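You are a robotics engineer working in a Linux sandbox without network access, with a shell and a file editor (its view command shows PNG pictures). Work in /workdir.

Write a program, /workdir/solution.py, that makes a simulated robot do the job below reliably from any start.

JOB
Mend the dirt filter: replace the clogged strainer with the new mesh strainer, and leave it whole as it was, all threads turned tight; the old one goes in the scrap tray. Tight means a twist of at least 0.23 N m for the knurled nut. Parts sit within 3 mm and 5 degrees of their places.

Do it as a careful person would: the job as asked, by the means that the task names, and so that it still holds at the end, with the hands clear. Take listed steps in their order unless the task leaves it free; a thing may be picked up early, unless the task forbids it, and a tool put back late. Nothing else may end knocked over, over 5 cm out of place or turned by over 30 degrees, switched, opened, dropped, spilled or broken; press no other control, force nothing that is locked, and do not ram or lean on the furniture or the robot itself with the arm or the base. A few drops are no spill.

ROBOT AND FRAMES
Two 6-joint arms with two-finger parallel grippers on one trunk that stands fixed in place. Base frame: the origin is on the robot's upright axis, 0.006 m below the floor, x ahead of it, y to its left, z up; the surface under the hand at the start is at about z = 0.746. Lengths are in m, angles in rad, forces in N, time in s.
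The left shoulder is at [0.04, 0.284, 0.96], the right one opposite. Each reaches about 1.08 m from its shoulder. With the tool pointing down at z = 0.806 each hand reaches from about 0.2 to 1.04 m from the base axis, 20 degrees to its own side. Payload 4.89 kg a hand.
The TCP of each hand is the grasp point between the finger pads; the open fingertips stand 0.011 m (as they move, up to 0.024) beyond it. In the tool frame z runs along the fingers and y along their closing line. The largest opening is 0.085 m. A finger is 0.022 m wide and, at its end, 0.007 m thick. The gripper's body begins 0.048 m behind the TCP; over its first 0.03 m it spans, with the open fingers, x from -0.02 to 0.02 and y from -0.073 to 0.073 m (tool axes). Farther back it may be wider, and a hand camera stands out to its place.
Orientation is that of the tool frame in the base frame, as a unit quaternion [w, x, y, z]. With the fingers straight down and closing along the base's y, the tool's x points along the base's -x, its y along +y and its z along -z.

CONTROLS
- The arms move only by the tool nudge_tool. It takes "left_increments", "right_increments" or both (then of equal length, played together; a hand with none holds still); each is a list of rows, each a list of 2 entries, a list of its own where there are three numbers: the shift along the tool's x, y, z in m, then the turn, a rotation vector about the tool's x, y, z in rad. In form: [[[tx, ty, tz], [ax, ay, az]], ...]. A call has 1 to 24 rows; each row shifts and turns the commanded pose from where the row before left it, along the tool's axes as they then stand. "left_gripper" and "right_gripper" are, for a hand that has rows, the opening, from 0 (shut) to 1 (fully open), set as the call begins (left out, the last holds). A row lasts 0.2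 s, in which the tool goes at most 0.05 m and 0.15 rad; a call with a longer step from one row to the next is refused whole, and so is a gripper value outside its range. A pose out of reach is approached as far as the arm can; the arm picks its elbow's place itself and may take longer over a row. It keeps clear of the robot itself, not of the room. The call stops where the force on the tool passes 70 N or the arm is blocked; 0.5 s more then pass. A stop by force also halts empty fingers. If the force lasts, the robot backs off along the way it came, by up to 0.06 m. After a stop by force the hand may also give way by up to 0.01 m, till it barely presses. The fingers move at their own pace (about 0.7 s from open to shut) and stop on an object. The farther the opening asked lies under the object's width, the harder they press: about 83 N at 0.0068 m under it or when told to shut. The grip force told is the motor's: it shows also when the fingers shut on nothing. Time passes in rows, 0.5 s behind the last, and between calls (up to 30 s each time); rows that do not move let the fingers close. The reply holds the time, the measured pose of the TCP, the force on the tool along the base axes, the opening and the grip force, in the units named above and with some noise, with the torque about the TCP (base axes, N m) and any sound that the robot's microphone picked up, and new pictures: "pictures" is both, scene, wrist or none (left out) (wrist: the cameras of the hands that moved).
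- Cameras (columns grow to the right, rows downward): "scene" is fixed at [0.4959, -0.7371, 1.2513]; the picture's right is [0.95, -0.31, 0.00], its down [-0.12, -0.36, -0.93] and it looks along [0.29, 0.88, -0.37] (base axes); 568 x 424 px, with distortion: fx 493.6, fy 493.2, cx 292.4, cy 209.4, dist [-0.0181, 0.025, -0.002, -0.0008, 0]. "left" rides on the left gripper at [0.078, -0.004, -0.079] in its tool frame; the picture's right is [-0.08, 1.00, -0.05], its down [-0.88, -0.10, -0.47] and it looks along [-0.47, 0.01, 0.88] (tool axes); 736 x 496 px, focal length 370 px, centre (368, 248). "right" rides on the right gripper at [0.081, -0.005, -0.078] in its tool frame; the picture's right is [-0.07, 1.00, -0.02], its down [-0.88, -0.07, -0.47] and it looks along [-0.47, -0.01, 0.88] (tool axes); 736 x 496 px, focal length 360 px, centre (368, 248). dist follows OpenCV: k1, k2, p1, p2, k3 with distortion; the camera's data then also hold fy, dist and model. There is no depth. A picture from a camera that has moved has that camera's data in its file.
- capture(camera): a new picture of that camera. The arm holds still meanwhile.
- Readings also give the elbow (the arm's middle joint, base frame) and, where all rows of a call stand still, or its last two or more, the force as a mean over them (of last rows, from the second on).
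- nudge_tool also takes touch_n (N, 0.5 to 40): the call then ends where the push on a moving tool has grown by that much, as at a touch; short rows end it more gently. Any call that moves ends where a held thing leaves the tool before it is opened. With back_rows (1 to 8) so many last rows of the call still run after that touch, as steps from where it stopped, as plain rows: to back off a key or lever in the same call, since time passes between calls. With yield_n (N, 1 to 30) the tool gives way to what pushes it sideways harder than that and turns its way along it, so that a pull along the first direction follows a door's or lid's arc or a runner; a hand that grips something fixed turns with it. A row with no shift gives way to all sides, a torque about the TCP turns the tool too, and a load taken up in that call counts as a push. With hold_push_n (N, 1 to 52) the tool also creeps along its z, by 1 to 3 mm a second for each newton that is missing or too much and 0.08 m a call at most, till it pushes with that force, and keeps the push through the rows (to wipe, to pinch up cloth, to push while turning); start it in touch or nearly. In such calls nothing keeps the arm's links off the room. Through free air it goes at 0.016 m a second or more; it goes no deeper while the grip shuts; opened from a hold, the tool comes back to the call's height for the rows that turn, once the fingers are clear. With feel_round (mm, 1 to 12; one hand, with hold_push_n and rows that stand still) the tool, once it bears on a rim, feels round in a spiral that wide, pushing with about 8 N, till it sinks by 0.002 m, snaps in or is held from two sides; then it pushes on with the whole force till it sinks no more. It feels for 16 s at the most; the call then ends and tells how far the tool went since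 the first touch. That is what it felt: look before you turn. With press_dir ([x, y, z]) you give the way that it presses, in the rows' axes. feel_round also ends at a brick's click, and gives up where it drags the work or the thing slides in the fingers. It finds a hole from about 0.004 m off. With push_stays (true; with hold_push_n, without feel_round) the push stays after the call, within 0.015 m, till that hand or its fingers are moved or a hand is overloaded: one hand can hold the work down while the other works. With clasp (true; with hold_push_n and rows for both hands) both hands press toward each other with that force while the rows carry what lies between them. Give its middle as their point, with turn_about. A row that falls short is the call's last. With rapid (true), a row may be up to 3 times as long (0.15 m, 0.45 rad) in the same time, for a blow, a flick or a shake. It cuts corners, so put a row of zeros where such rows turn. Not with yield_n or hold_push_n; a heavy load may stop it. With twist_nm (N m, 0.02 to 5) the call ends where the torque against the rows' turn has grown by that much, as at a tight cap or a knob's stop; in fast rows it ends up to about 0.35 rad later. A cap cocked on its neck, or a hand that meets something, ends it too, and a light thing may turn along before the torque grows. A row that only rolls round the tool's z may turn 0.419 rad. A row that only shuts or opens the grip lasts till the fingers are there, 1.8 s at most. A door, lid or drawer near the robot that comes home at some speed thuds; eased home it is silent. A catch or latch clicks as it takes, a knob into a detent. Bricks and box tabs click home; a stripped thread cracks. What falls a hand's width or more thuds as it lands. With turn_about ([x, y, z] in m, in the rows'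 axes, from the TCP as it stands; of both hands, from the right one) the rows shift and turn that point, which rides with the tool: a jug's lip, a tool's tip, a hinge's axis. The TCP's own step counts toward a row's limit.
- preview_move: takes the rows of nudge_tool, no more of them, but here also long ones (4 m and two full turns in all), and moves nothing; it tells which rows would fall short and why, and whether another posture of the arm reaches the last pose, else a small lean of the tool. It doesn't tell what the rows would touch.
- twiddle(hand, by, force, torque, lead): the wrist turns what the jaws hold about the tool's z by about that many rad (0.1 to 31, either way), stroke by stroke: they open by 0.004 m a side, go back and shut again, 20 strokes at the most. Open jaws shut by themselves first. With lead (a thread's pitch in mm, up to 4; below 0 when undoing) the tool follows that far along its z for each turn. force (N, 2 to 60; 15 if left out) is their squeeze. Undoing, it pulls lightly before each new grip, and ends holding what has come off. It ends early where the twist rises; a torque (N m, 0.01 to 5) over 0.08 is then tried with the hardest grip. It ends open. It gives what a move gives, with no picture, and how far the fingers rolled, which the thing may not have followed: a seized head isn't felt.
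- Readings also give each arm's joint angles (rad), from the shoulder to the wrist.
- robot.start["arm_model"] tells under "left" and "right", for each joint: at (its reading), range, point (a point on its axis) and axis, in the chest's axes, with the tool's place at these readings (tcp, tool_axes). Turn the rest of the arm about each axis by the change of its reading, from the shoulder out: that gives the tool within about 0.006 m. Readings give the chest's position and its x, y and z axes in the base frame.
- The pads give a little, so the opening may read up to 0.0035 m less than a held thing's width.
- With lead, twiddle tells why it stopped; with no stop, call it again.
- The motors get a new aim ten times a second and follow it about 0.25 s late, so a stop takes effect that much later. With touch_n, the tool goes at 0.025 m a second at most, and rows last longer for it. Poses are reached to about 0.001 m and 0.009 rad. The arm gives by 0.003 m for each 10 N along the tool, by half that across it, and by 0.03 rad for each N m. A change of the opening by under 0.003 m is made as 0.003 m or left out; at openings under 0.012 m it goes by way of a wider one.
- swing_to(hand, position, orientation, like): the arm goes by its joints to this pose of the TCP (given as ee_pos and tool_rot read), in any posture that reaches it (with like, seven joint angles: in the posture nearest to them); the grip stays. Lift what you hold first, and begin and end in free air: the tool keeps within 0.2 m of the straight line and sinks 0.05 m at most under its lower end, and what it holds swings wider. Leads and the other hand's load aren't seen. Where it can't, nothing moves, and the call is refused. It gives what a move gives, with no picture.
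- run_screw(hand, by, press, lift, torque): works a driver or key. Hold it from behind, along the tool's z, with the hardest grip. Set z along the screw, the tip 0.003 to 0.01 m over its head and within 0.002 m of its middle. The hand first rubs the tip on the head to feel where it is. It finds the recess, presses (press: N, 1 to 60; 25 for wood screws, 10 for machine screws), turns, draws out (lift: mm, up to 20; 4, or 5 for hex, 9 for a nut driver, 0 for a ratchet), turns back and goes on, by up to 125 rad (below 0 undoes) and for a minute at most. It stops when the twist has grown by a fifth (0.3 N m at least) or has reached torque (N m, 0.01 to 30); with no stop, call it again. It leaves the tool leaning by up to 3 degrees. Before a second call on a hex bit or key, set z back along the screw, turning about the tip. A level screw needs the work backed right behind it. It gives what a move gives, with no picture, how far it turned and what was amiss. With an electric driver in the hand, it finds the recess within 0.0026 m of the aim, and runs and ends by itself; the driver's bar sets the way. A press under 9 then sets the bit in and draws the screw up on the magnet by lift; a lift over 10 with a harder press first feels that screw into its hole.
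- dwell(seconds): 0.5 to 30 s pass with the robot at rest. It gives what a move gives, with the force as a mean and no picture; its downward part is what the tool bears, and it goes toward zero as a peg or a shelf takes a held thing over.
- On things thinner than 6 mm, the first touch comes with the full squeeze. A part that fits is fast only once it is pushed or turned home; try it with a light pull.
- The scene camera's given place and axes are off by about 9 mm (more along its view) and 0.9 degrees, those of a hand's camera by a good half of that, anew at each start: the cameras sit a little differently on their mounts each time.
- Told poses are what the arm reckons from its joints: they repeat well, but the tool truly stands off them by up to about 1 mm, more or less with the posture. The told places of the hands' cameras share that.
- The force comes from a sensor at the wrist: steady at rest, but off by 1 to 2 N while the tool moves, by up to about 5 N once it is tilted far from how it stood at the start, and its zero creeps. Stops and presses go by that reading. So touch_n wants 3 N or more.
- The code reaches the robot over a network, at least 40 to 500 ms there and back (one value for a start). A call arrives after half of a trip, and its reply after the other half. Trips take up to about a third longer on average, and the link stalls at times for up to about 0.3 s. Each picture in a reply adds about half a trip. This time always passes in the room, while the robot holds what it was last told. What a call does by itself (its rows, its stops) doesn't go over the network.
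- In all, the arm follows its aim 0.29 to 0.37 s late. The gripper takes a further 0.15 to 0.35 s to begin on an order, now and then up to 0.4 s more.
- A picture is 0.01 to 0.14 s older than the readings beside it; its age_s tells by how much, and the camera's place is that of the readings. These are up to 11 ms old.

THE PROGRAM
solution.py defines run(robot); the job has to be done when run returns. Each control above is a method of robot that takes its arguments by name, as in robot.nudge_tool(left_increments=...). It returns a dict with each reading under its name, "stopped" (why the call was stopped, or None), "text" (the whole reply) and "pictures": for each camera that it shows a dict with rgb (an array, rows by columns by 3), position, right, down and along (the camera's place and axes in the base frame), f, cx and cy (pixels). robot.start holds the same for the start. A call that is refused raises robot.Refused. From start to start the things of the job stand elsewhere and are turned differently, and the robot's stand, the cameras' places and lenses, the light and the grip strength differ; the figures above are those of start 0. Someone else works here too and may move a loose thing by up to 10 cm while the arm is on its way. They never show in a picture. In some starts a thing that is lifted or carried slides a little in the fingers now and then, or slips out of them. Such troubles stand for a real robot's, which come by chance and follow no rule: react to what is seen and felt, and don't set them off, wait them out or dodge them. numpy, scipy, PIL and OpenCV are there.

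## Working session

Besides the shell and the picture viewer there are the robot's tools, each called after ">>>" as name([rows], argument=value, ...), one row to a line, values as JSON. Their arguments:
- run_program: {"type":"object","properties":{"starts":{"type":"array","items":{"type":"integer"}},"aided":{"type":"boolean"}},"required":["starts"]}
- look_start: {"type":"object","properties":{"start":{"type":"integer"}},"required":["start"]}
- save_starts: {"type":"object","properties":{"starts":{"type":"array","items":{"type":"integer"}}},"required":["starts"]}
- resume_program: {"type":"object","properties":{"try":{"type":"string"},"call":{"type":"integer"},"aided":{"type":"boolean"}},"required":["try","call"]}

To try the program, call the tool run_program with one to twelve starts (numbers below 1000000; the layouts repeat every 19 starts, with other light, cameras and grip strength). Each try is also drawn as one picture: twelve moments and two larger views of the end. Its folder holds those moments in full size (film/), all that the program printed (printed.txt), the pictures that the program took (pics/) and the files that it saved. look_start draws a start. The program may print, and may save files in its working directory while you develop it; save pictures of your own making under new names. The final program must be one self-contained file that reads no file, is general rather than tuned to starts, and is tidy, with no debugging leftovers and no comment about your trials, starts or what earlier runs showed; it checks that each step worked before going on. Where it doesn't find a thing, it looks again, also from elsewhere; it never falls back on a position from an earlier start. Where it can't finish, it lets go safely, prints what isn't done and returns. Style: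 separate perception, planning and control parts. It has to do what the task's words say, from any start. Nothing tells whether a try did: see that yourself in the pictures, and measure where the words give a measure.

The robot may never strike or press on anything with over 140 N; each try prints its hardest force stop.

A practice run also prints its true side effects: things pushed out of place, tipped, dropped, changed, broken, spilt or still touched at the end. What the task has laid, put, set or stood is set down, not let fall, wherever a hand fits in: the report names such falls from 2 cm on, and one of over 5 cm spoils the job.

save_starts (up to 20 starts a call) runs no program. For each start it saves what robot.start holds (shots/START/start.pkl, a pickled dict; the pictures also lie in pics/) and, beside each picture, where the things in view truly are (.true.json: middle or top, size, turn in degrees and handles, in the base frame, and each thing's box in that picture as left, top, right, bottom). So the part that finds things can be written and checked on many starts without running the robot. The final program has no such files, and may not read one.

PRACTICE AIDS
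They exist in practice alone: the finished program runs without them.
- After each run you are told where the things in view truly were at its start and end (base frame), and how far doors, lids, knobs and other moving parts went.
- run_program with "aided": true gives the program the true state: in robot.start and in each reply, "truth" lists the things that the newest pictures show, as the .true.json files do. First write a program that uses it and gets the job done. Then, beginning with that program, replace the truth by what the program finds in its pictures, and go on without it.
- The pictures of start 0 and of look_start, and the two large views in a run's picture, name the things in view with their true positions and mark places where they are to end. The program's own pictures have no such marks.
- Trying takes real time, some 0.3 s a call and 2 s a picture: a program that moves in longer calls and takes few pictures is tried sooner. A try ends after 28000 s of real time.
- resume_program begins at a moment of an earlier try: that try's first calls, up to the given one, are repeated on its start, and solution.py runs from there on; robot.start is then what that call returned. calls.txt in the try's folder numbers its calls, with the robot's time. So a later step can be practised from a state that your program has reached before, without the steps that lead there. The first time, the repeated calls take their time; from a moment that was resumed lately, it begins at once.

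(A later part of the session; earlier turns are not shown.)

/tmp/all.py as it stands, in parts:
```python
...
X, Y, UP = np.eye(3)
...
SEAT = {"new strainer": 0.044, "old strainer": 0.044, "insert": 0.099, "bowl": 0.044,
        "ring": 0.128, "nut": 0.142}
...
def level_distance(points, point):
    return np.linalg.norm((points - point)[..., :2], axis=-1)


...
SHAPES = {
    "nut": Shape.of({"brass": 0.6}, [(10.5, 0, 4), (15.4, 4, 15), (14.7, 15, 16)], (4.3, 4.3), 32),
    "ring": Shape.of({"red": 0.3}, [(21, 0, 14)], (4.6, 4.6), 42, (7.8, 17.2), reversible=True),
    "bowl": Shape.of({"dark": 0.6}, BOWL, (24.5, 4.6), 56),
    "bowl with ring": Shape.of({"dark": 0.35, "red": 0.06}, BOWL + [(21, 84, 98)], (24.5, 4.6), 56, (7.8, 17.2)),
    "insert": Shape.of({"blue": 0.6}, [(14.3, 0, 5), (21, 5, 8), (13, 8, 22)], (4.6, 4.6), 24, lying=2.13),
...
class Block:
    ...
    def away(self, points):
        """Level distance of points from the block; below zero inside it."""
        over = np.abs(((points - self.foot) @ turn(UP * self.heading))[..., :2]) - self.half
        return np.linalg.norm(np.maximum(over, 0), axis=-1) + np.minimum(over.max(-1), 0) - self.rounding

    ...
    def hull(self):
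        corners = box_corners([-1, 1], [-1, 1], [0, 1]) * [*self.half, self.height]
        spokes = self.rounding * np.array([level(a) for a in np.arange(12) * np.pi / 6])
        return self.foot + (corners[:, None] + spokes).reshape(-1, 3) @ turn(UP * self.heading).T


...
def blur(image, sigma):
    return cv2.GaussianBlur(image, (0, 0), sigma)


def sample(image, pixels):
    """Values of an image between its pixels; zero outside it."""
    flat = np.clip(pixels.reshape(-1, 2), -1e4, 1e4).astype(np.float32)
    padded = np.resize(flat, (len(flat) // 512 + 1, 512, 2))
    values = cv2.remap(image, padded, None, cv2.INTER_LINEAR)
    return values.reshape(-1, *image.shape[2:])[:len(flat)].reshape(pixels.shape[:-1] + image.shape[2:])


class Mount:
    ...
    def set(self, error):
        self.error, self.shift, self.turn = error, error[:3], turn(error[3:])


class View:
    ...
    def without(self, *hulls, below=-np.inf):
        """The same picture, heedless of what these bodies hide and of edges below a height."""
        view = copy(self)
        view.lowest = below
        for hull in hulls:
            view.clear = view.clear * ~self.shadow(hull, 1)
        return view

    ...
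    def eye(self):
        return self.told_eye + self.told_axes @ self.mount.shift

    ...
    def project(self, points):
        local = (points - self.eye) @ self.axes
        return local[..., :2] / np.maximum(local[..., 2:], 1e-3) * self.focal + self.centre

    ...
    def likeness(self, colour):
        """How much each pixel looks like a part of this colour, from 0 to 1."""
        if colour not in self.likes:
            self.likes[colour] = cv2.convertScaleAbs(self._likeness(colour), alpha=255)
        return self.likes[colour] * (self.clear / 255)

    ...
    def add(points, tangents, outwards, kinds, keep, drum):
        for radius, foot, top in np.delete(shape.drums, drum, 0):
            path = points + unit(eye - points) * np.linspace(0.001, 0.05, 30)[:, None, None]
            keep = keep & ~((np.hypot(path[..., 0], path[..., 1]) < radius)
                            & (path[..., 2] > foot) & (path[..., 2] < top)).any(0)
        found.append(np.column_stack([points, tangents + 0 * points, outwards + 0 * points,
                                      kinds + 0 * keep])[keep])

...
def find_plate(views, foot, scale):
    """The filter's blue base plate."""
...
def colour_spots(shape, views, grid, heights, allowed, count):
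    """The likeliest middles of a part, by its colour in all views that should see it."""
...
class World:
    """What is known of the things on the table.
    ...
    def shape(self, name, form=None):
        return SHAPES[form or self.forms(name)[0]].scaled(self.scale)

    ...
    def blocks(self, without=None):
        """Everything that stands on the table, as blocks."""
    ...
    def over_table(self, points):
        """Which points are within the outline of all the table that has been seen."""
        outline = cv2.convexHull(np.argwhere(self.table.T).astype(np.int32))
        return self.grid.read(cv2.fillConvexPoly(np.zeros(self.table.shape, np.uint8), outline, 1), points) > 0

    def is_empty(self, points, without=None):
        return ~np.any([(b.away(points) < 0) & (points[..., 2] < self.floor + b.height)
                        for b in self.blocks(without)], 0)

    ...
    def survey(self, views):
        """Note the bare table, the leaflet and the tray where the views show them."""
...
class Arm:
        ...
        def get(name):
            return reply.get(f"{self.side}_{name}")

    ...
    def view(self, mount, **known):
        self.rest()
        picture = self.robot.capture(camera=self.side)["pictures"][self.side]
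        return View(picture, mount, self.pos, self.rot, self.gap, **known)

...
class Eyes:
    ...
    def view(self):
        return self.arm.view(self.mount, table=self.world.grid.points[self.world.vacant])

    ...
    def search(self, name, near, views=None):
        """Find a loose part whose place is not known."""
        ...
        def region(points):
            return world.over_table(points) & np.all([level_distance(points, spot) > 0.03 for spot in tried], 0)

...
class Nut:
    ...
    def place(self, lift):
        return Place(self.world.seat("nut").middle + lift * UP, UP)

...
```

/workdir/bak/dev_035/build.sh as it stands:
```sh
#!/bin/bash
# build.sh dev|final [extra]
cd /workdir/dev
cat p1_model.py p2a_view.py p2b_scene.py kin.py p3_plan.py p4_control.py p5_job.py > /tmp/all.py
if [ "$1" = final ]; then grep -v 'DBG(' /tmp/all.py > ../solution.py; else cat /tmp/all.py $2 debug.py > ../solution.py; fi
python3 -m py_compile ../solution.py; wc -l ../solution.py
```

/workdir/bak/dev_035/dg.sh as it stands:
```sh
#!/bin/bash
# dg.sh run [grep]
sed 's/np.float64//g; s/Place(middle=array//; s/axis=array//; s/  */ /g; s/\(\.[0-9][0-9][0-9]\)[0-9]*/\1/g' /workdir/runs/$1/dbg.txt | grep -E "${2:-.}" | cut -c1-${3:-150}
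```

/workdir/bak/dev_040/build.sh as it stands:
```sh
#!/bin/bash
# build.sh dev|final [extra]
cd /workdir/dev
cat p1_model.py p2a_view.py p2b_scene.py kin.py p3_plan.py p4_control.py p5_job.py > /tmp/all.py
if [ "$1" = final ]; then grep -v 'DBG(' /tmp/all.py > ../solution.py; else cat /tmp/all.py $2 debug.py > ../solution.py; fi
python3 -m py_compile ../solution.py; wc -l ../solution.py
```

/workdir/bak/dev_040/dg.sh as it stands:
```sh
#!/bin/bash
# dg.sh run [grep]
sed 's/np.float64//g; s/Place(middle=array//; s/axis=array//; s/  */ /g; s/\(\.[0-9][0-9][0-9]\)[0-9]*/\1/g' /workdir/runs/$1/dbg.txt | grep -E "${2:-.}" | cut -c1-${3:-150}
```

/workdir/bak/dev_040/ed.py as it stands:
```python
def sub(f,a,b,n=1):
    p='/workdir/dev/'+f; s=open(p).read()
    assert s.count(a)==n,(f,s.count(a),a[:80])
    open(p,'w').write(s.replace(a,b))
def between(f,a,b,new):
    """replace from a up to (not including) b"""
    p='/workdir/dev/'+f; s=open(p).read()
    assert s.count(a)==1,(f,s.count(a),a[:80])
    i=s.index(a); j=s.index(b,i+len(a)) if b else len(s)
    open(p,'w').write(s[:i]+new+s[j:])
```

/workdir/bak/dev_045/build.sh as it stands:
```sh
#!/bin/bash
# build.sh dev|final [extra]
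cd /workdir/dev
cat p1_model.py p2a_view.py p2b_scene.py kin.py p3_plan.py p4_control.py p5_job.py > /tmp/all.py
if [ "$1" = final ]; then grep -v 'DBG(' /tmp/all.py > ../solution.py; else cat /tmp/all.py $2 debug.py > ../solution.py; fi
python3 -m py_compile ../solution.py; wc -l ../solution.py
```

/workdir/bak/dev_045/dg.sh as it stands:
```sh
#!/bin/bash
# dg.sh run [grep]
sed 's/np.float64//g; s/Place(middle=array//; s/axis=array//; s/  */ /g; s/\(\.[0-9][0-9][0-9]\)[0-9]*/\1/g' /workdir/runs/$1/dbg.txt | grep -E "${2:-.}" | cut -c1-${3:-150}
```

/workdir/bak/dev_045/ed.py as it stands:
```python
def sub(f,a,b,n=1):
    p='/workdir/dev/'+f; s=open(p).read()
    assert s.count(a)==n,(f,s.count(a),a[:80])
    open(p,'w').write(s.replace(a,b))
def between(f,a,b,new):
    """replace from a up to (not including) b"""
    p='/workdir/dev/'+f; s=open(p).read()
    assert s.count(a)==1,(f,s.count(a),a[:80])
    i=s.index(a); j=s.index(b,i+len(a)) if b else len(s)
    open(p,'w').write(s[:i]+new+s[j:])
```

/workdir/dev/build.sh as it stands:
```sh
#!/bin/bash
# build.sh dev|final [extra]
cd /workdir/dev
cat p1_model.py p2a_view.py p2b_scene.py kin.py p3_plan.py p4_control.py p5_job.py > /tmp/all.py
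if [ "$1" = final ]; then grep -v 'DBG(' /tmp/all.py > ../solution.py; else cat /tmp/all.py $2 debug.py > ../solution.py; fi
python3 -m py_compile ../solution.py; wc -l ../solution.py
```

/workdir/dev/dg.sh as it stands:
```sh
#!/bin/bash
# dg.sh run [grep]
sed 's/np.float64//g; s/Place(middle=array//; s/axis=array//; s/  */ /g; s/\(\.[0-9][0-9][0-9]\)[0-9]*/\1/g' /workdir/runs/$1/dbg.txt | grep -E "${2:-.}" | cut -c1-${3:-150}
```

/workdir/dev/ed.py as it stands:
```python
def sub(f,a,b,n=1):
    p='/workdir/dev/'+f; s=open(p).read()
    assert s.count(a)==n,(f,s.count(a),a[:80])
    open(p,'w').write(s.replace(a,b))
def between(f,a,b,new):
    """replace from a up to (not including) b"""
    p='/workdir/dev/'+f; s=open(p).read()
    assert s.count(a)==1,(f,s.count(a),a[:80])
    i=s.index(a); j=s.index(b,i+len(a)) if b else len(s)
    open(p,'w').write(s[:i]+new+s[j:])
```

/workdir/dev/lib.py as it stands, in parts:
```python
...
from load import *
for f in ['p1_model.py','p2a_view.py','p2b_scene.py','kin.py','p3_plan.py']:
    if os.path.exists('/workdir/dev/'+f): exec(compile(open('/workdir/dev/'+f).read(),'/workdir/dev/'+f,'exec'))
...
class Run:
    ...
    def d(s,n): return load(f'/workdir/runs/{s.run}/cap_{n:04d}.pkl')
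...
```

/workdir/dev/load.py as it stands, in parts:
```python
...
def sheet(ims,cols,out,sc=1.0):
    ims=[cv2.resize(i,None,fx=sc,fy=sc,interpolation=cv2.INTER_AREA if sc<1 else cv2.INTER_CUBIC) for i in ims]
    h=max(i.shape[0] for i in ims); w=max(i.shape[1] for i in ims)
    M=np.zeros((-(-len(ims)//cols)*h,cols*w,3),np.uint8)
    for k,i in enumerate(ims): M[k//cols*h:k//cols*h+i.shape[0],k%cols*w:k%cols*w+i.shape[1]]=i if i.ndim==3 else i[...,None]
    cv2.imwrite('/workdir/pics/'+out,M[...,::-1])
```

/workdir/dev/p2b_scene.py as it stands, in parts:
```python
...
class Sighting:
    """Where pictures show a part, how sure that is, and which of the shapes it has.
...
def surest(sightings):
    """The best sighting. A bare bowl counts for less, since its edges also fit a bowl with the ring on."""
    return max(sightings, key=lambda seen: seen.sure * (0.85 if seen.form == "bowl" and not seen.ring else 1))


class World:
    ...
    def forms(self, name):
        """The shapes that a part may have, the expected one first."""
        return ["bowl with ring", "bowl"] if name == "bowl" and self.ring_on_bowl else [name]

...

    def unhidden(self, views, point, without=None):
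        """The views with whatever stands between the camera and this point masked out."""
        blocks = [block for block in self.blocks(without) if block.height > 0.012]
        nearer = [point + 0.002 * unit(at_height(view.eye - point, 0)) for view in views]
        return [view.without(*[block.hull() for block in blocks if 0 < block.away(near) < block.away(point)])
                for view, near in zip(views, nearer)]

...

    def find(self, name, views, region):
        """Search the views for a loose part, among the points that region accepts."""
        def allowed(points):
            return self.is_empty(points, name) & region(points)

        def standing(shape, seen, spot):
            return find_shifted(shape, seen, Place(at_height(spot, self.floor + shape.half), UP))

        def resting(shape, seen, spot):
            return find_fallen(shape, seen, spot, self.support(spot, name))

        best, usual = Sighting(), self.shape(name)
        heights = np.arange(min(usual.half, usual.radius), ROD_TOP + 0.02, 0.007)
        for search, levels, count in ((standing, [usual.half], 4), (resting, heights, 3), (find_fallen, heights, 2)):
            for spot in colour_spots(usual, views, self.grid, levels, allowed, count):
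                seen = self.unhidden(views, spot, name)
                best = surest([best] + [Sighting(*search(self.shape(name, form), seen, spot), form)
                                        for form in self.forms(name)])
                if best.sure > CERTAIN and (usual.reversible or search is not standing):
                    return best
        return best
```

```bash
cd /workdir/dev; for r in $(ls /workdir/runs | grep -E '^0(3[4-9]|4[0-5])'); do [ -f ../runs/$r/dbg.txt ] && { echo "== $r $(ls ../runs/$r | grep -c cap_)"; ./dg.sh $r 'search new|closer new' 170 | awk -F'[][ ]' '$2<125' | sed 's/(\[.*\]))//' ; }; done 2>&1 | head -150
```

```text
== 034_start22 87
[44 72s] search new strainer  0.857
[55 121s] closer new strainer  0.909 ERR [-0.1 -0.3 -0.5] tilt 0/0
== 034_start23 70
[44 71s] search new strainer  0.750
[55 99s] closer new strainer  0.788 ERR [ 0. -0.2 0.9] tilt 0/0
== 034_start24 10
== 034_start25 78
[44 70s] search new strainer  0.852
[54 96s] closer new strainer  0.865 ERR [-0.3 -0.5 -0.2] tilt 0/0
== 034_start26 91
[44 67s] search new strainer  0.829
[54 93s] closer new strainer  0.876 ERR [ 0.5 -0. -0.3] tilt 0/0
== 034_start27 80
[44 65s] search new strainer  0.893
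[54 110s] closer new strainer  0.904 ERR [-0.4 -0.4 -0.4] tilt 0/0
== 034_start28 117
[44 80s] search new strainer  0.819
[55 129s] closer new strainer  0.859 ERR [ 0.4 -0.6 -0.7] tilt 0/0
== 034_start29 120
[44 73s] search new strainer  0.848
[54 101s] closer new strainer  0.825 ERR [-0.7 -0.5 -0.1] tilt 0/0
== 034_start30 82
[47 87s] search new strainer  0.866
[58 136s] closer new strainer  0.882 ERR [ 0.4 0. -0.3] tilt 1/0
== 034_start31 59
[44 70s] search new strainer  0.799
[54 100s] closer new strainer  0.860 ERR [ 0.6 -0.2 -0.3] tilt 0/0
== 034_start34 77
[44 64s] search new strainer  0.827
[55 94s] closer new strainer  0.894 ERR [ 1.2 -0. -0.2] tilt 0/0
== 034_start37 113
[47 73s] search new strainer  0.821
[57 98s] closer new strainer  0.853 ERR [-0.1 -0.7 -0.2] tilt 0/0
== 035_start23 81
[44 71s] search new strainer  0.845 ERR [-0.1 -0.5 -0.1] tilt 0/0
[55 99s] closer new strainer  0.944 ERR [-0.2 -0.3 -0.1] tilt 0/0
== 035_start24 81
[44 68s] search new strainer  0.920 ERR [ 0.5 -1.3 -1.3] tilt 1/0
[54 106s] closer new strainer  0.968 ERR [ 0.7 -0.7 -0.4] tilt 0/0
== 035_start26 79
[44 67s] search new strainer  0.843 ERR [ 1.1 0.1 -1.2] tilt 0/0
[54 92s] closer new strainer  0.888 ERR [ 0.5 -0.1 -1.2] tilt 0/0
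== 035_start29 79
[44 73s] search new strainer  0.849 ERR [-0.8 -0.8 -0.9] tilt 0/0
[54 119s] closer new strainer  0.903 ERR [-0.7 -0.5 0.7] tilt 0/0
== 035_start30 116
[47 86s] search new strainer  0.836 ERR [1.1 0.1 1. ] tilt 2/0
[58 130s] closer new strainer  0.899 ERR [0.4 0.1 0.2] tilt 1/0
== 035_start31 79
[44 70s] search new strainer  0.812 ERR [ 0.4 -0.1 0.1] tilt 0/0
[54 97s] closer new strainer  0.870 ERR [ 0.7 -0.2 0.1] tilt 0/0
== 035_start37 80
[47 71s] search new strainer  0.798 ERR [ 0.1 -0.1 -0.3] tilt 0/0
[57 96s] closer new strainer  0.881 ERR [ 0.1 -0.5 -0.3] tilt 0/0
== 037_start40 79
[44 66s] search new strainer  0.857 ERR [-0.2 -0.6 -1.8] tilt 0/0
[54 91s] closer new strainer  0.926 ERR [-0.4 -0. -1.8] tilt 0/0
== 037_start46 45
[44 69s] search new strainer  0.787 ERR [-1.1 -0.2 -0.7] tilt 1/0
[54 111s] closer new strainer  0.914 ERR [-0.5 -0.7 0.1] tilt 0/0
== 037_start47 85
[44 73s] search new strainer  0.782 ERR [ 0.4 -0.8 -0.7] tilt 0/0
[55 102s] closer new strainer  0.875 ERR [ 0.5 -0.5 -0.7] tilt 0/0
== 038_start57 125
[47 74s] search new strainer  0.624 ERR [-0.9 -1.5 0.3] tilt 1/0
[58 123s] closer new strainer  0.951 ERR [-0.5 -0.2 -0.9] tilt 0/0
== 038_start58 268
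[44 70s] search new strainer  0.684 ERR [-0.4 -0.9 -1.6] tilt 1/0
[55 120s] closer new strainer  0.941 ERR [ 0.8 -0.7 -0.4] tilt 0/0
== 038_start59 120
[44 80s] search new strainer  0.817 ERR [-1.4 -0.1 -3.1] tilt 1/0
[54 113s] closer new strainer  0.842 ERR [-0.5 -0.5 0.1] tilt 0/0
== 038_start60 144
[44 82s] search new strainer  0.828 ERR [-0.3 0.6 -0.2] tilt 0/0
[55 110s] closer new strainer  0.955 ERR [ 0. 0.1 -0.2] tilt 0/0
== 038_start61 123
[44 71s] search new strainer  0.877 ERR [-1.2 -0.5 0.9] tilt 0/0
[55 96s] closer new strainer  0.872 ERR [ 0. -0.1 0.9] tilt 0/0
== 038_start62 134
[44 80s] search new strainer  0.787 ERR [-0.2 -0.4 -1. ] tilt 1/0
[54 113s] closer new strainer  0.824 ERR [0.4 0. 1.4] tilt 0/0
== 038_start63 73
[44 84s] search new strainer  0.633 ERR [-0.6 -0.2 -0.8] tilt 1/0
[54 139s] closer new strainer  0.894 ERR [0.3 0. 0.3] tilt 0/0
== 038_start64 159
[44 85s] search new strainer  0.819 ERR [-0.4 -0.4 -1.4] tilt 0/0
[54 112s] closer new strainer  0.965 ERR [ 0.2 -0.5 -1.4] tilt 0/0
== 038_start65 233
[44 72s] search new strainer  0.812 ERR [-0.2 -0.9 -0.1] tilt 1/0
[54 105s] closer new strainer  0.907 ERR [ 0.1 -0.2 0.4] tilt 0/0
== 038_start66 158
[44 71s] search new strainer  0.837 ERR [-0.2 -0.2 -0.6] tilt 0/0
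[55 95s] closer new strainer  0.965 ERR [-0.1 -0.3 -0.6] tilt 0/0
== 039_start58 154
[44 68s] search new strainer  0.673 ERR [ 1.5 -0.4 1.1] tilt 1/0
[55 120s] closer new strainer  0.880 ERR [ 0.6 -0.6 0. ] tilt 0/0
== 039_start61 138
[44 71s] search new strainer  0.828 ERR [ 0.1 0. -1.6] tilt 1/0
[55 103s] closer new strainer  0.807 ERR [-0.2 -0.1 1. ] tilt 0/0
== 039_start65 139
[44 73s] search new strainer  0.809 ERR [-0. -1.1 -0.7] tilt 1/0
[54 106s] closer new strainer  0.870 ERR [-0.1 -0.3 0.3] tilt 0/0
== 039_start67 98
[44 70s] search new strainer  0.906 ERR [-0.9 -0.1 -1. ] tilt 1/0
[54 110s] closer new strainer  0.961 ERR [-0.8 -0.1 -1. ] tilt 0/0
== 039_start68 101
[47 72s] search new strainer  0.836 ERR [ 0.1 -0.9 -1.2] tilt 0/0
[58 98s] closer new strainer  0.940 ERR [ 0.3 -1.1 -1.2] tilt 0/0
== 039_start69 136
[44 73s] search new strainer  0.627 ERR [ 189.4 -163.4 109.2] tilt 91/0
[55 123s] closer new strainer  0.502 ERR [ 201.6 -165.9 119.5] tilt 59/0
[64 147s] search new strainer  0.634 ERR [ 198.4 -129.9 123. ] tilt 89/0
[75 184s] closer new strainer  0.548 ERR [ 202.2 -164.6 119.2] tilt 58/0
[84 209s] search new strainer  0.276 ERR [263.3 193. 84. ] tilt 71/0
[95 244s] closer new strainer  0.398 ERR [217.9 208. -20.5] tilt 78/0
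[104 270s] search new strainer  0.523 ERR [ 133.7 -165. 5.3] tilt 53/0
[115 309s] closer new strainer  0.471 ERR [ 197.2 -143.8 130.6] tilt 74/0
[124 335s] search new strainer  0.599 ERR [ 92.1 -171.5 26.6] tilt 99/0
== 039_start70 237
[44 84s] search new strainer  0.816 ERR [-0.8 0.5 -0.8] tilt 0/0
[54 110s] closer new strainer  0.914 ERR [-0.8 0.3 -0.8] tilt 0/0
== 039_start71 106
[44 78s] search new strainer  0.785 ERR [0.3 1.1 1.4] tilt 0/0
[54 104s] closer new strainer  0.939 ERR [0.6 0.7 1.4] tilt 0/0
== 039_start72 167
[44 86s] search new strainer  0.884 ERR [-0.6 0.8 -1.5] tilt 0/0
[55 115s] closer new strainer  0.897 ERR [-0.7 0.7 -1.5] tilt 0/0
== 039_start73 216
[44 66s] search new strainer  0.720 ERR [-0.1 -0.8 -1.8] tilt 0/0
[55 117s] closer new strainer  0.930 ERR [-0.2 0.5 0.1] tilt 0/0
== 040_start40 14
== 041_start67 118
[44 69s] search new strainer  0.831 ERR [-1. 0.2 -0.1] tilt 1/0
[54 102s] closer new strainer  0.889 ERR [-0.7 -0.2 0.1] tilt 0/0
== 041_start70 142
[44 82s] search new strainer  0.821 ERR [-1.3 0.2 -0.8] tilt 0/0
[54 108s] closer new strainer  0.915 ERR [-0.8 0.3 -0.8] tilt 0/0
== 042_start74 107
[44 83s] search new strainer  0.744 ERR [-0.5 -0. 0.8] tilt 1/0
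[55 134s] closer new strainer  0.888 ERR [-1. 0. -0.6] tilt 0/0
== 042_start75 104
[44 77s] search new strainer  0.852 ERR [0.1 0.2 0.7] tilt 1/0
[54 108s] closer new strainer  0.845 ERR [ 0.2 -0.6 -0.9] tilt 0/0
== 042_start76 147
[44 82s] search new strainer  0.795 ERR [-0. -0.4 -0.7] tilt 0/0
[55 110s] closer new strainer  0.946 ERR [-0.5 -0.4 -0.7] tilt 0/0
== 042_start77 106
[44 79s] search new strainer  0.801 ERR [ 1.6 -0.2 -1.2] tilt 0/0
[55 107s] closer new strainer  0.888 ERR [ 0.9 -0.8 -1.2] tilt 0/0
```

```bash
cd /workdir/dev; cat > t_first.py <<'E'
from lib import *
import sys,time
def first(run):
    R=Run(run); n=int([x for x in R.dbg if 'search new' in x][0].split()[0][1:])
    ns=[k for k in R.ns if k<=n][-9:]
    sc=float([x for x in R.dbg if '] scale' in x][0].split()[-1]) if any('] scale' in x for x in R.dbg) else R.w.scale
    l=[x for x in R.dbg if 'calib' in x][1]; top=np.array(re.findall(r'calib \[(.*?)\]',l)[0].split(),float)
    w=World(top-(SEAT['nut']+2*SHAPES['nut'].half)*sc*UP,sc)
    V=[R.v(k) for k in ns]; w.plate=find_plate(V[:6],w.foot,sc); w.survey(V)
    T=np.array(V[-1].d['truth']['mesh strainer']['centre'])
    return R,w,V,T
if __name__=='__main__':
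  for run in sys.argv[1:]:
    R,w,V,T=first(run); sh=w.shape('new strainer')
    al=lambda p:w.is_empty(p,'new strainer')&w.over_table(p)
    print(run,T,'allowed',al(T[None]),w.is_empty(T[None]),w.leaflet, V[-1].d['truth']['leaflet'])
    for vs in (V,V[-3:]):
        sp=colour_spots(sh,vs,w.grid,[sh.half],al,8); print([ (level_distance(s,T)*1000).round() for s in sp])
    ims=[]
    for v in V:
        size=v.focal[0]*sh.radius/(v.eye[2]-w.floor); like=blur(v.likeness('mesh')*(1-v.bare),0.5*size); px=v.project(T[None])
        print('  ',px.round(),sample(np.sqrt(like),px),sample(v.bare,px),sample(v.clear,px), v.d['truth'].get('mesh strainer',{}).get('centre'))
        im=v.d['pic']['rgb'].astype(float); im[...,0]+=120*v.likeness('mesh'); im[...,1]+=40*v.bare; im=np.clip(im,0,255).astype(np.uint8)
        if w.leaflet:
            for b in w.blocks()[-12:]:
                for q in v.project(b.hull()): cv2.circle(im,tuple(np.clip(q,-9999,9999).astype(int).tolist()),2,(0,0,255),-1)
        ims.append(im)
    sheet(ims,3,'a.png',0.65)
E
python3 t_first.py 039_start69 045_start86
```

```text
039_start69 [ 0.605 -0.018  0.77 ] allowed [ True] [ True] Block(foot=array([ 0.8673, -0.0073,  0.7395]), heading=np.float64(-0.22689280275926285), half=array([0.1   , 0.2325]), height=np.float64(0.28), rounding=0.0) {'name': 'leaflet', 'centre': [0.86, -0.013, 0.88], 'size': [0.44, 0.202, 0.278], 'yaw': -103.0, 'tilt': 0, 'foot_top_z': [0.741, 1.019], 'n': 44, 'held': False}
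[np.float64(415.0), np.float64(422.0), np.float64(408.0), np.float64(162.0), np.float64(190.0), np.float64(429.0), np.float64(436.0), np.float64(159.0)]
[np.float64(162.0), np.float64(155.0), np.float64(190.0), np.float64(174.0), np.float64(205.0), np.float64(169.0), np.float64(426.0), np.float64(225.0)]
   [[424. 139.]] [0.5018] [0.] [1.] [0.605, -0.018, 0.77]
   [[480. 237.]] [0.849] [0.] [1.] [0.605, -0.018, 0.77]
   [[305. 266.]] [0.8525] [0.] [1.] [0.605, -0.018, 0.77]
   [[320. 158.]] [0.6006] [0.] [1.] [0.605, -0.018, 0.77]
   [[396. 269.]] [0.4015] [0.] [1.] [0.605, -0.018, 0.77]
   [[402. 318.]] [0.0217] [0.] [1.] [0.605, -0.018, 0.77]
   [[278. 312.]] [0.9343] [0.] [1.] [0.605, -0.018, 0.77]
   [[401. 384.]] [0.1142] [0.] [1.] [0.605, -0.018, 0.77]
   [[511. 246.]] [0.9059] [0.] [1.] [0.605, -0.018, 0.77]
045_start86 [0.736 0.036 0.767] allowed [ True] [ True] Block(foot=array([ 0.9204, -0.0499,  0.7342]), heading=np.float64(0.06981317007977318), half=array([0.1   , 0.2325]), height=np.float64(0.28), rounding=0.0) {'name': 'leaflet', 'centre': [0.92, -0.05, 0.876], 'size': [0.445, 0.204, 0.281], 'yaw': -87.0, 'tilt': 0, 'foot_top_z': [0.735, 1.016], 'n': 44, 'held': False}
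[np.float64(67.0), np.float64(101.0), np.float64(72.0), np.float64(96.0), np.float64(60.0), np.float64(85.0), np.float64(74.0), np.float64(120.0)]
[np.float64(67.0), np.float64(101.0), np.float64(92.0), np.float64(69.0), np.float64(85.0), np.float64(412.0), np.float64(120.0), np.float64(107.0)]
   [[498.  36.]] [0.442] [0.] [1.] [0.736, 0.036, 0.767]
   [[515. 249.]] [0.8331] [0.] [1.] [0.736, 0.036, 0.767]
   [[207. 199.]] [0.8369] [0.] [1.] [0.736, 0.036, 0.767]
   [[294.   0.]] [0.4567] [0.] [0.] [0.736, 0.036, 0.767]
   [[354. 272.]] [0.858] [0.] [1.] [0.736, 0.036, 0.767]
   [[346. 326.]] [0.1075] [0.] [1.] [0.736, 0.036, 0.767]
   [[229. 290.]] [0.7927] [0.] [1.] [0.736, 0.036, 0.767]
   [[347. 386.]] [0.0416] [0.] [1.] [0.736, 0.036, 0.767]
   [[482. 263.]] [0.8207] [0.] [1.] [0.736, 0.036, 0.767]
```

View /workdir/pics/a.png

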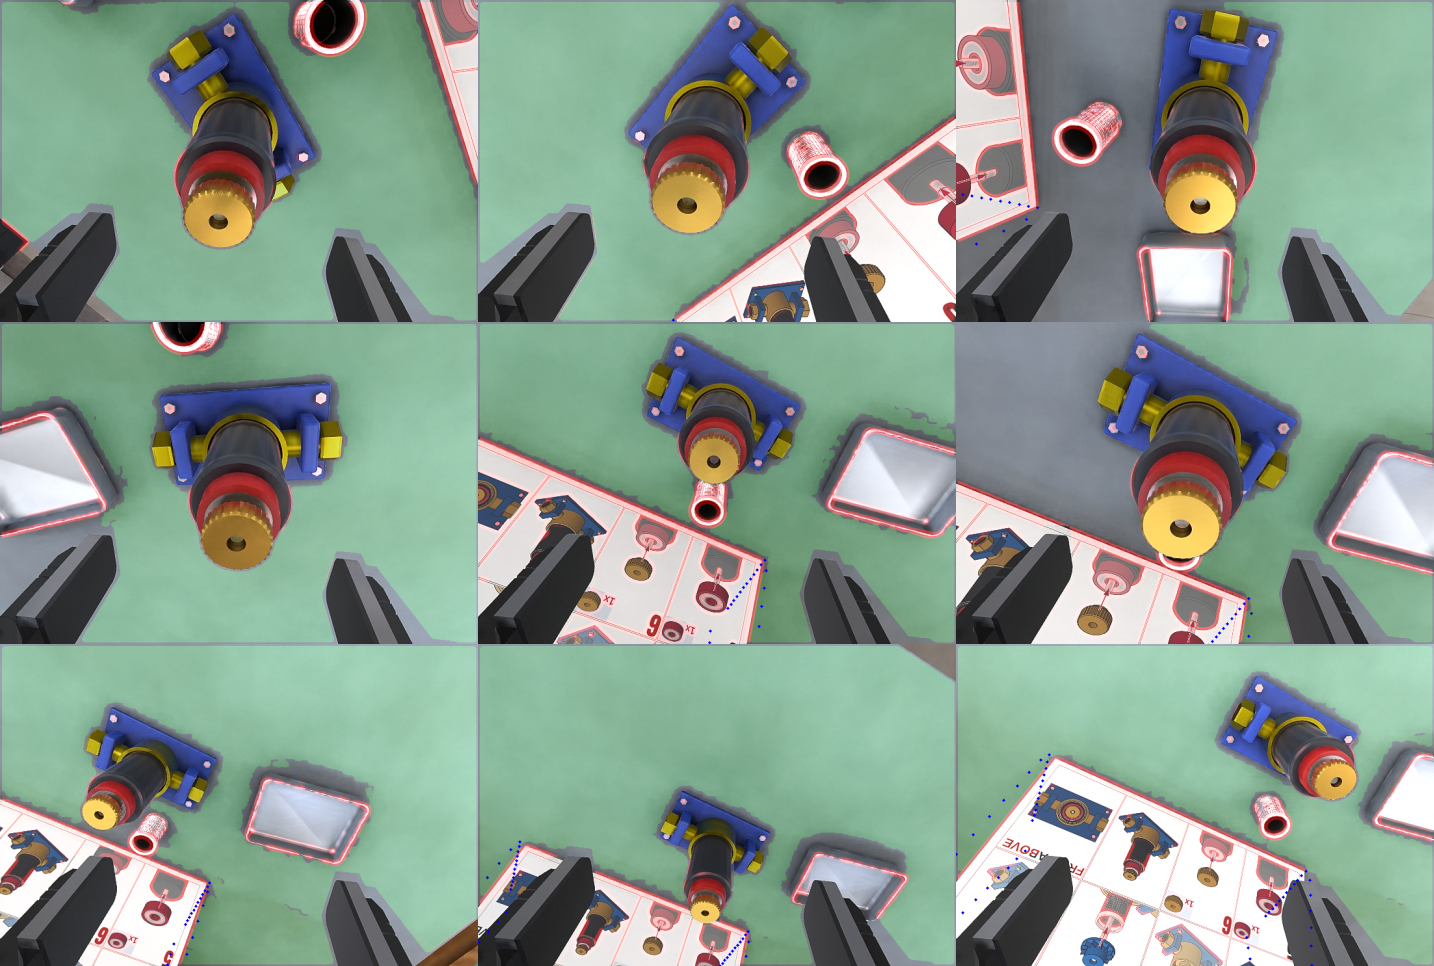

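```bash
cd /workdir/dev; cat > t_rank.py <<'E'
from t_first import *
runs=[r for r in sorted(os.listdir('/workdir/runs')) if re.match(r'0(35|3[7-9]|4[1-25])',r) and os.path.exists(f'/workdir/runs/{r}/dbg.txt')]
done=set()
for run in runs:
    if run.split('_')[1] in done: continue
    done.add(run.split('_')[1])
    try: R,w,V,T=first(run)
    except Exception as e: print(run,'skip',repr(e)[:50]); continue
    sh=w.shape('new strainer'); out=[]
    al=lambda p:w.is_empty(p,'new strainer')&w.over_table(p)
    B=w.blocks('new strainer'); leaf=[np.vstack([b.hull() for b in B[-12:]])] if w.leaflet else []
    tall=[b.hull() for b in B if b.height>0.012]
    for hulls in ([],leaf,tall):
      for vs in (V,V[-3:]):
        sp=colour_spots(sh,[v.without(*hulls) for v in vs],w.grid,[sh.half],al,25)
        d=[level_distance(s,T) for s in sp]; k=next((i for i,x in enumerate(d) if x<0.016),None)
        out.append('%s(%s)/%d'%(k,'-' if k is None else round(d[k]*1000),len(d)))
    print(run,*['%-11s'%o for o in out], 'leaflet gap',round(w.leaflet.away(T)*1000) if w.leaflet else None,flush=True)
E
timeout 560 python3 t_rank.py
```

```text
035_start23 0(3)/25     5(3)/25     0(3)/25     5(3)/25     0(3)/25     1(3)/25     leaflet gap 104
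035_start24 0(6)/25     0(13)/25    0(6)/25     0(13)/25    0(6)/11     0(13)/10    leaflet gap 134
035_start26 0(3)/25     1(3)/25     0(3)/25     1(3)/25     0(6)/6      1(3)/6      leaflet gap 114
035_start29 7(8)/25     10(15)/25   2(8)/25     2(10)/25    0(8)/12     0(10)/13    leaflet gap 76
035_start30 0(9)/25     0(10)/25    0(9)/25     0(10)/25    0(9)/25     0(10)/11    leaflet gap 197
035_start31 10(10)/25   3(10)/25    5(10)/25    1(10)/24    0(6)/11     0(10)/8     leaflet gap 152
035_start37 0(9)/25     0(15)/25    0(9)/25     0(15)/25    0(4)/17     0(15)/19    leaflet gap 126
037_start40 0(13)/25    0(13)/25    0(13)/25    0(13)/25    0(13)/15    0(13)/8     leaflet gap 358
037_start46 0(6)/25     2(6)/25     0(6)/25     1(6)/25     0(5)/4      1(6)/5      leaflet gap 69
037_start47 0(8)/25     0(6)/25     0(8)/25     0(6)/25     0(10)/13    0(6)/16     leaflet gap 403
038_start57 12(3)/25    12(5)/25    4(3)/25     5(5)/25     1(3)/13     3(5)/12     leaflet gap 292
038_start58 1(4)/25     3(13)/25    1(4)/25     0(13)/25    1(4)/11     0(13)/6     leaflet gap 430
038_start59 0(9)/25     0(9)/25     0(9)/25     0(9)/25     0(9)/8      0(9)/12     leaflet gap 349
038_start60 0(4)/25     0(9)/25     0(4)/25     0(9)/25     0(4)/12     0(9)/10     leaflet gap 364
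038_start61 0(7)/25     0(6)/25     0(7)/25     0(6)/25     0(7)/25     0(6)/25     leaflet gap 104
038_start62 0(7)/25     0(10)/25    0(7)/25     0(10)/25    0(7)/16     0(10)/5     leaflet gap 134
038_start63 0(14)/25    0(14)/25    0(14)/25    0(14)/25    0(14)/15    0(14)/7     leaflet gap 229
038_start64 0(3)/25     0(3)/25     0(3)/25     0(3)/25     0(3)/24     0(3)/10     leaflet gap 110
038_start65 1(5)/25     2(2)/25     2(4)/25     3(4)/25     1(4)/7      1(4)/8      leaflet gap 71
038_start66 0(4)/25     0(10)/25    0(4)/25     0(10)/25    0(1)/8      0(10)/8     leaflet gap 403
039_start67 11(8)/25    14(10)/25   1(8)/25     2(5)/25     0(5)/15     0(5)/9      leaflet gap 79
039_start68 0(4)/25     2(8)/25     0(4)/25     2(8)/25     0(3)/20     1(8)/14     leaflet gap 195
039_start69 None(-)/25  21(8)/25    8(11)/25    5(8)/25     0(8)/21     0(1)/9      leaflet gap 153
039_start70 2(9)/25     2(14)/25    1(9)/25     0(14)/25    0(9)/19     1(7)/9      leaflet gap 121
039_start71 0(4)/25     1(6)/25     0(4)/25     1(6)/25     0(4)/21     1(6)/9      leaflet gap 106
039_start72 0(5)/25     14(15)/25   0(5)/25     5(10)/25    0(2)/17     0(2)/15     leaflet gap 87
039_start73 0(14)/25    0(14)/25    0(14)/25    0(14)/25    0(14)/14    0(14)/14    leaflet gap 308
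042_start74 0(11)/25    0(13)/25    0(11)/25    0(13)/25    0(10)/9     0(13)/10    leaflet gap 336
042_start75 0(4)/25     0(14)/25    0(4)/25     0(14)/25    0(4)/25     0(14)/23    leaflet gap 127
042_start76 6(3)/25     9(4)/25     1(3)/25     1(4)/25     1(3)/13     0(4)/11     leaflet gap 288
042_start77 0(3)/25     15(14)/25   0(3)/25     6(14)/25    0(3)/25     0(14)/20    leaflet gap 444
045_start78 0(9)/25     0(9)/25     0(9)/25     0(9)/25     0(9)/23     0(9)/6      leaflet gap 350
045_start79 0(5)/25     0(9)/25     0(5)/25     0(9)/25     0(5)/10     0(9)/19     leaflet gap 358
045_start80 0(6)/25     0(14)/25    0(6)/25     0(14)/25    0(6)/18     0(14)/17    leaflet gap 102
045_start81 0(10)/25    1(15)/25    0(10)/25    1(15)/25    0(10)/10    1(15)/11    leaflet gap 137
045_start82 4(10)/25    0(14)/25    1(10)/25    0(14)/25    1(10)/10    0(14)/6     leaflet gap 231
045_start83 0(12)/25    1(2)/25     0(12)/25    1(2)/25     0(12)/11    1(2)/7      leaflet gap 111
045_start84 0(5)/25     1(2)/25     0(5)/25     1(4)/25     0(5)/20     1(4)/11     leaflet gap 70
045_start85 0(8)/25     0(10)/25    0(8)/25     0(10)/25    0(8)/17     0(10)/16    leaflet gap 398
045_start86 8(10)/25    None(-)/25  0(10)/25    2(5)/25     0(10)/10    0(5)/8      leaflet gap 78
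045_start87 1(11)/25    0(13)/25    1(11)/25    0(13)/25    0(5)/20     0(13)/14    leaflet gap 195
```

```bash
cd /workdir/dev; cat > /tmp/e.py <<'E'
import sys; sys.path.insert(0,'/workdir/dev')
from ed import *
f='p2b_scene.py'
sub(f,'''    def unhidden(self, views, point, without=None):
        """The views with whatever stands between the camera and this point masked out."""
        blocks = [block for block in self.blocks(without) if block.height > 0.012]
''','''    def off_leaflet(self, points):
        """Which points are clear of the leaflet, whose drawings look like the parts."""
        return self.leaflet is None or self.leaflet.away(points) > 0

    def tall_blocks(self, without=None):
        return [block for block in self.blocks(without) if block.height > 0.012]

    def unhidden(self, views, point, without=None):
        """The views with whatever stands between the camera and this point masked out."""
        blocks = self.tall_blocks(without)
''')
sub(f,'''    def find(self, name, views, region):
        """Search the views for a loose part, among the points that region accepts."""
        def allowed(points):
            return self.is_empty(points, name) & region(points)

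''','''    def likely_spots(self, name, views, region, heights, count):
        """Where a part's colour shows: first past the known things, then also on them and before them."""
        def allowed(points):
            return self.is_empty(points, name) & self.off_leaflet(points) & region(points)

        hulls = [block.hull() for block in self.tall_blocks(name)]
        first, then = (colour_spots(self.shape(name), voters, self.grid, heights, allowed, count)
                       for voters in ([view.without(*hulls) for view in views], views))
        return first + [spot for spot in then if all(np.linalg.norm(spot - other) > 0.008 for other in first)]

    def find(self, name, views, region):
        """Search the views for a loose part, among the points that region accepts."""
''')
sub(f,'''            for spot in colour_spots(usual, views, self.grid, levels, allowed, count):
                seen = self.unhidden(views, spot, name)
                best = surest([best] + [Sighting(*search(self.shape(name, form), seen, spot), form)
                                        for form in self.forms(name)])
''','''            for spot in self.likely_spots(name, views, region, levels, count):
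                seen = self.unhidden(views, spot, name)
                found = [Sighting(*search(self.shape(name, form), seen, spot), form) for form in self.forms(name)]
                best = surest([best] + [sighting for sighting in found if self.off_leaflet(sighting.place.middle)])
''')
E
python3 /tmp/e.py; cat > t_find.py <<'E'
from t_first import *
import resource
runs=[r for r in sorted(os.listdir('/workdir/runs')) if re.match(r'0(35|3[7-9]|4[1-25])',r) and os.path.exists(f'/workdir/runs/{r}/dbg.txt')]
done=set()
for run in runs:
    if run.split('_')[1] in done: continue
    done.add(run.split('_')[1])
    R,w,V,T=first(run); out=[]
    for vs in (V,V[-3:]):
        t=time.time(); s=w.find('new strainer',vs,w.over_table)
        out.append('%.2f err %3.0f %4.1fs |'%(s.sure,np.linalg.norm(s.place.middle-T)*1000,time.time()-t))
    print(run,*out,resource.getrusage(0).ru_maxrss//1024,flush=True)
E
timeout 570 python3 t_find.py
```

```text
035_start23 0.86 err   1  0.5s | 0.87 err   0  0.2s | 268
035_start24 0.91 err   2  8.1s | 0.79 err   2  0.2s | 355
035_start26 0.86 err   2  0.5s | 0.84 err   2  0.2s | 356
035_start29 0.86 err   1  7.7s | 0.76 err   2 19.1s | 356
035_start30 0.85 err   1  7.3s | 0.89 err   2  0.2s | 357
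035_start31 0.81 err   0  0.5s | 0.78 err   2 14.0s | 357
035_start37 0.81 err   0  0.5s | 0.84 err   1  0.2s | 358
037_start40 0.86 err   2  0.5s | 0.83 err   2  0.2s | 358
037_start46 0.79 err   1  8.6s | 0.86 err   4  3.1s | 358
037_start47 0.78 err   1  0.6s | 0.79 err   1  0.2s | 358
038_start57 0.63 err   2 29.3s | 0.87 err   3  2.8s | 358
038_start58 0.68 err   2 21.5s | 0.91 err   2  0.2s | 358
038_start59 0.82 err   3  6.9s | 0.84 err   2  0.2s | 358
038_start60 0.83 err   1  0.5s | 0.86 err   0  0.2s | 360
038_start61 0.88 err   2  0.5s | 0.90 err   1  0.2s | 360
038_start62 0.78 err   1  7.7s | 0.78 err   2 12.7s | 360
038_start63 0.63 err   1 30.7s | 0.72 err   2 12.3s | 360
038_start64 0.82 err   2  0.5s | 0.84 err   2  0.2s | 360
038_start65 0.81 err   1  8.1s | 0.78 err   2  4.9s | 360
038_start66 0.84 err   1  0.5s | 0.87 err   1  0.2s | 360
039_start67 0.89 err   1  0.5s | 0.85 err   1  0.2s | 363
039_start68 0.83 err   1  0.5s | 0.79 err   4  3.0s | 363
039_start69 0.75 err   2 40.5s | 0.82 err   3  0.2s | 363
039_start70 0.82 err   1  0.5s | 0.79 err   4  4.4s | 363
039_start71 0.79 err   2  0.5s | 0.82 err   2  0.2s | 363
039_start72 0.88 err   2  0.5s | 0.89 err   2  0.2s | 363
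039_start73 0.72 err   2 25.6s | 0.81 err   1  0.2s | 363
042_start74 0.75 err   1 31.6s | 0.81 err   1  0.2s | 363
042_start75 0.85 err   1  8.1s | 0.85 err   1  0.2s | 363
042_start76 0.80 err   1  0.5s | 0.86 err   1  0.2s | 363
042_start77 0.79 err   2  0.5s | 0.89 err   3  0.2s | 363
045_start78 0.81 err   3  6.6s | 0.87 err   3  2.6s | 364
045_start79 0.76 err   3 34.2s | 0.85 err   2  0.2s | 364
045_start80 0.76 err   3 30.3s | 0.86 err   3  3.0s | 364
045_start81 0.83 err   2  0.5s | 0.80 err   1  0.2s | 364
045_start82 0.83 err   1  8.4s | 0.80 err   1  3.1s | 364
045_start83 0.78 err   1 13.0s | 0.79 err   2  0.2s | 364
045_start84 0.84 err   1  0.5s | 0.81 err   2  3.0s | 365
045_start85 0.80 err   1  0.5s | 0.85 err   1  0.2s | 365
045_start86 0.92 err   1  0.5s | 0.89 err   2  0.2s | 365
045_start87 0.82 err   1  0.5s | 0.84 err   2  0.2s | 365
```

```bash
cd /workdir/dev; grep -h "CPU" ../runs/04*/dbg.txt ../runs/039*/dbg.txt | awk '{print $4}' | sort -n | tail -5; cat x_drop.py; ./build.sh dev x_drop.py
```

```text
52.58
52.98
52.98
53.41
54.4
DROP={'p':0.025,'max':4}
2164 ../solution.py
```

```bash
cd /workdir/dev; echo "DROP={'p':0.02,'max':2}" > x_drop2.py; ./build.sh dev x_drop2.py
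```

```text
2164 ../solution.py
```

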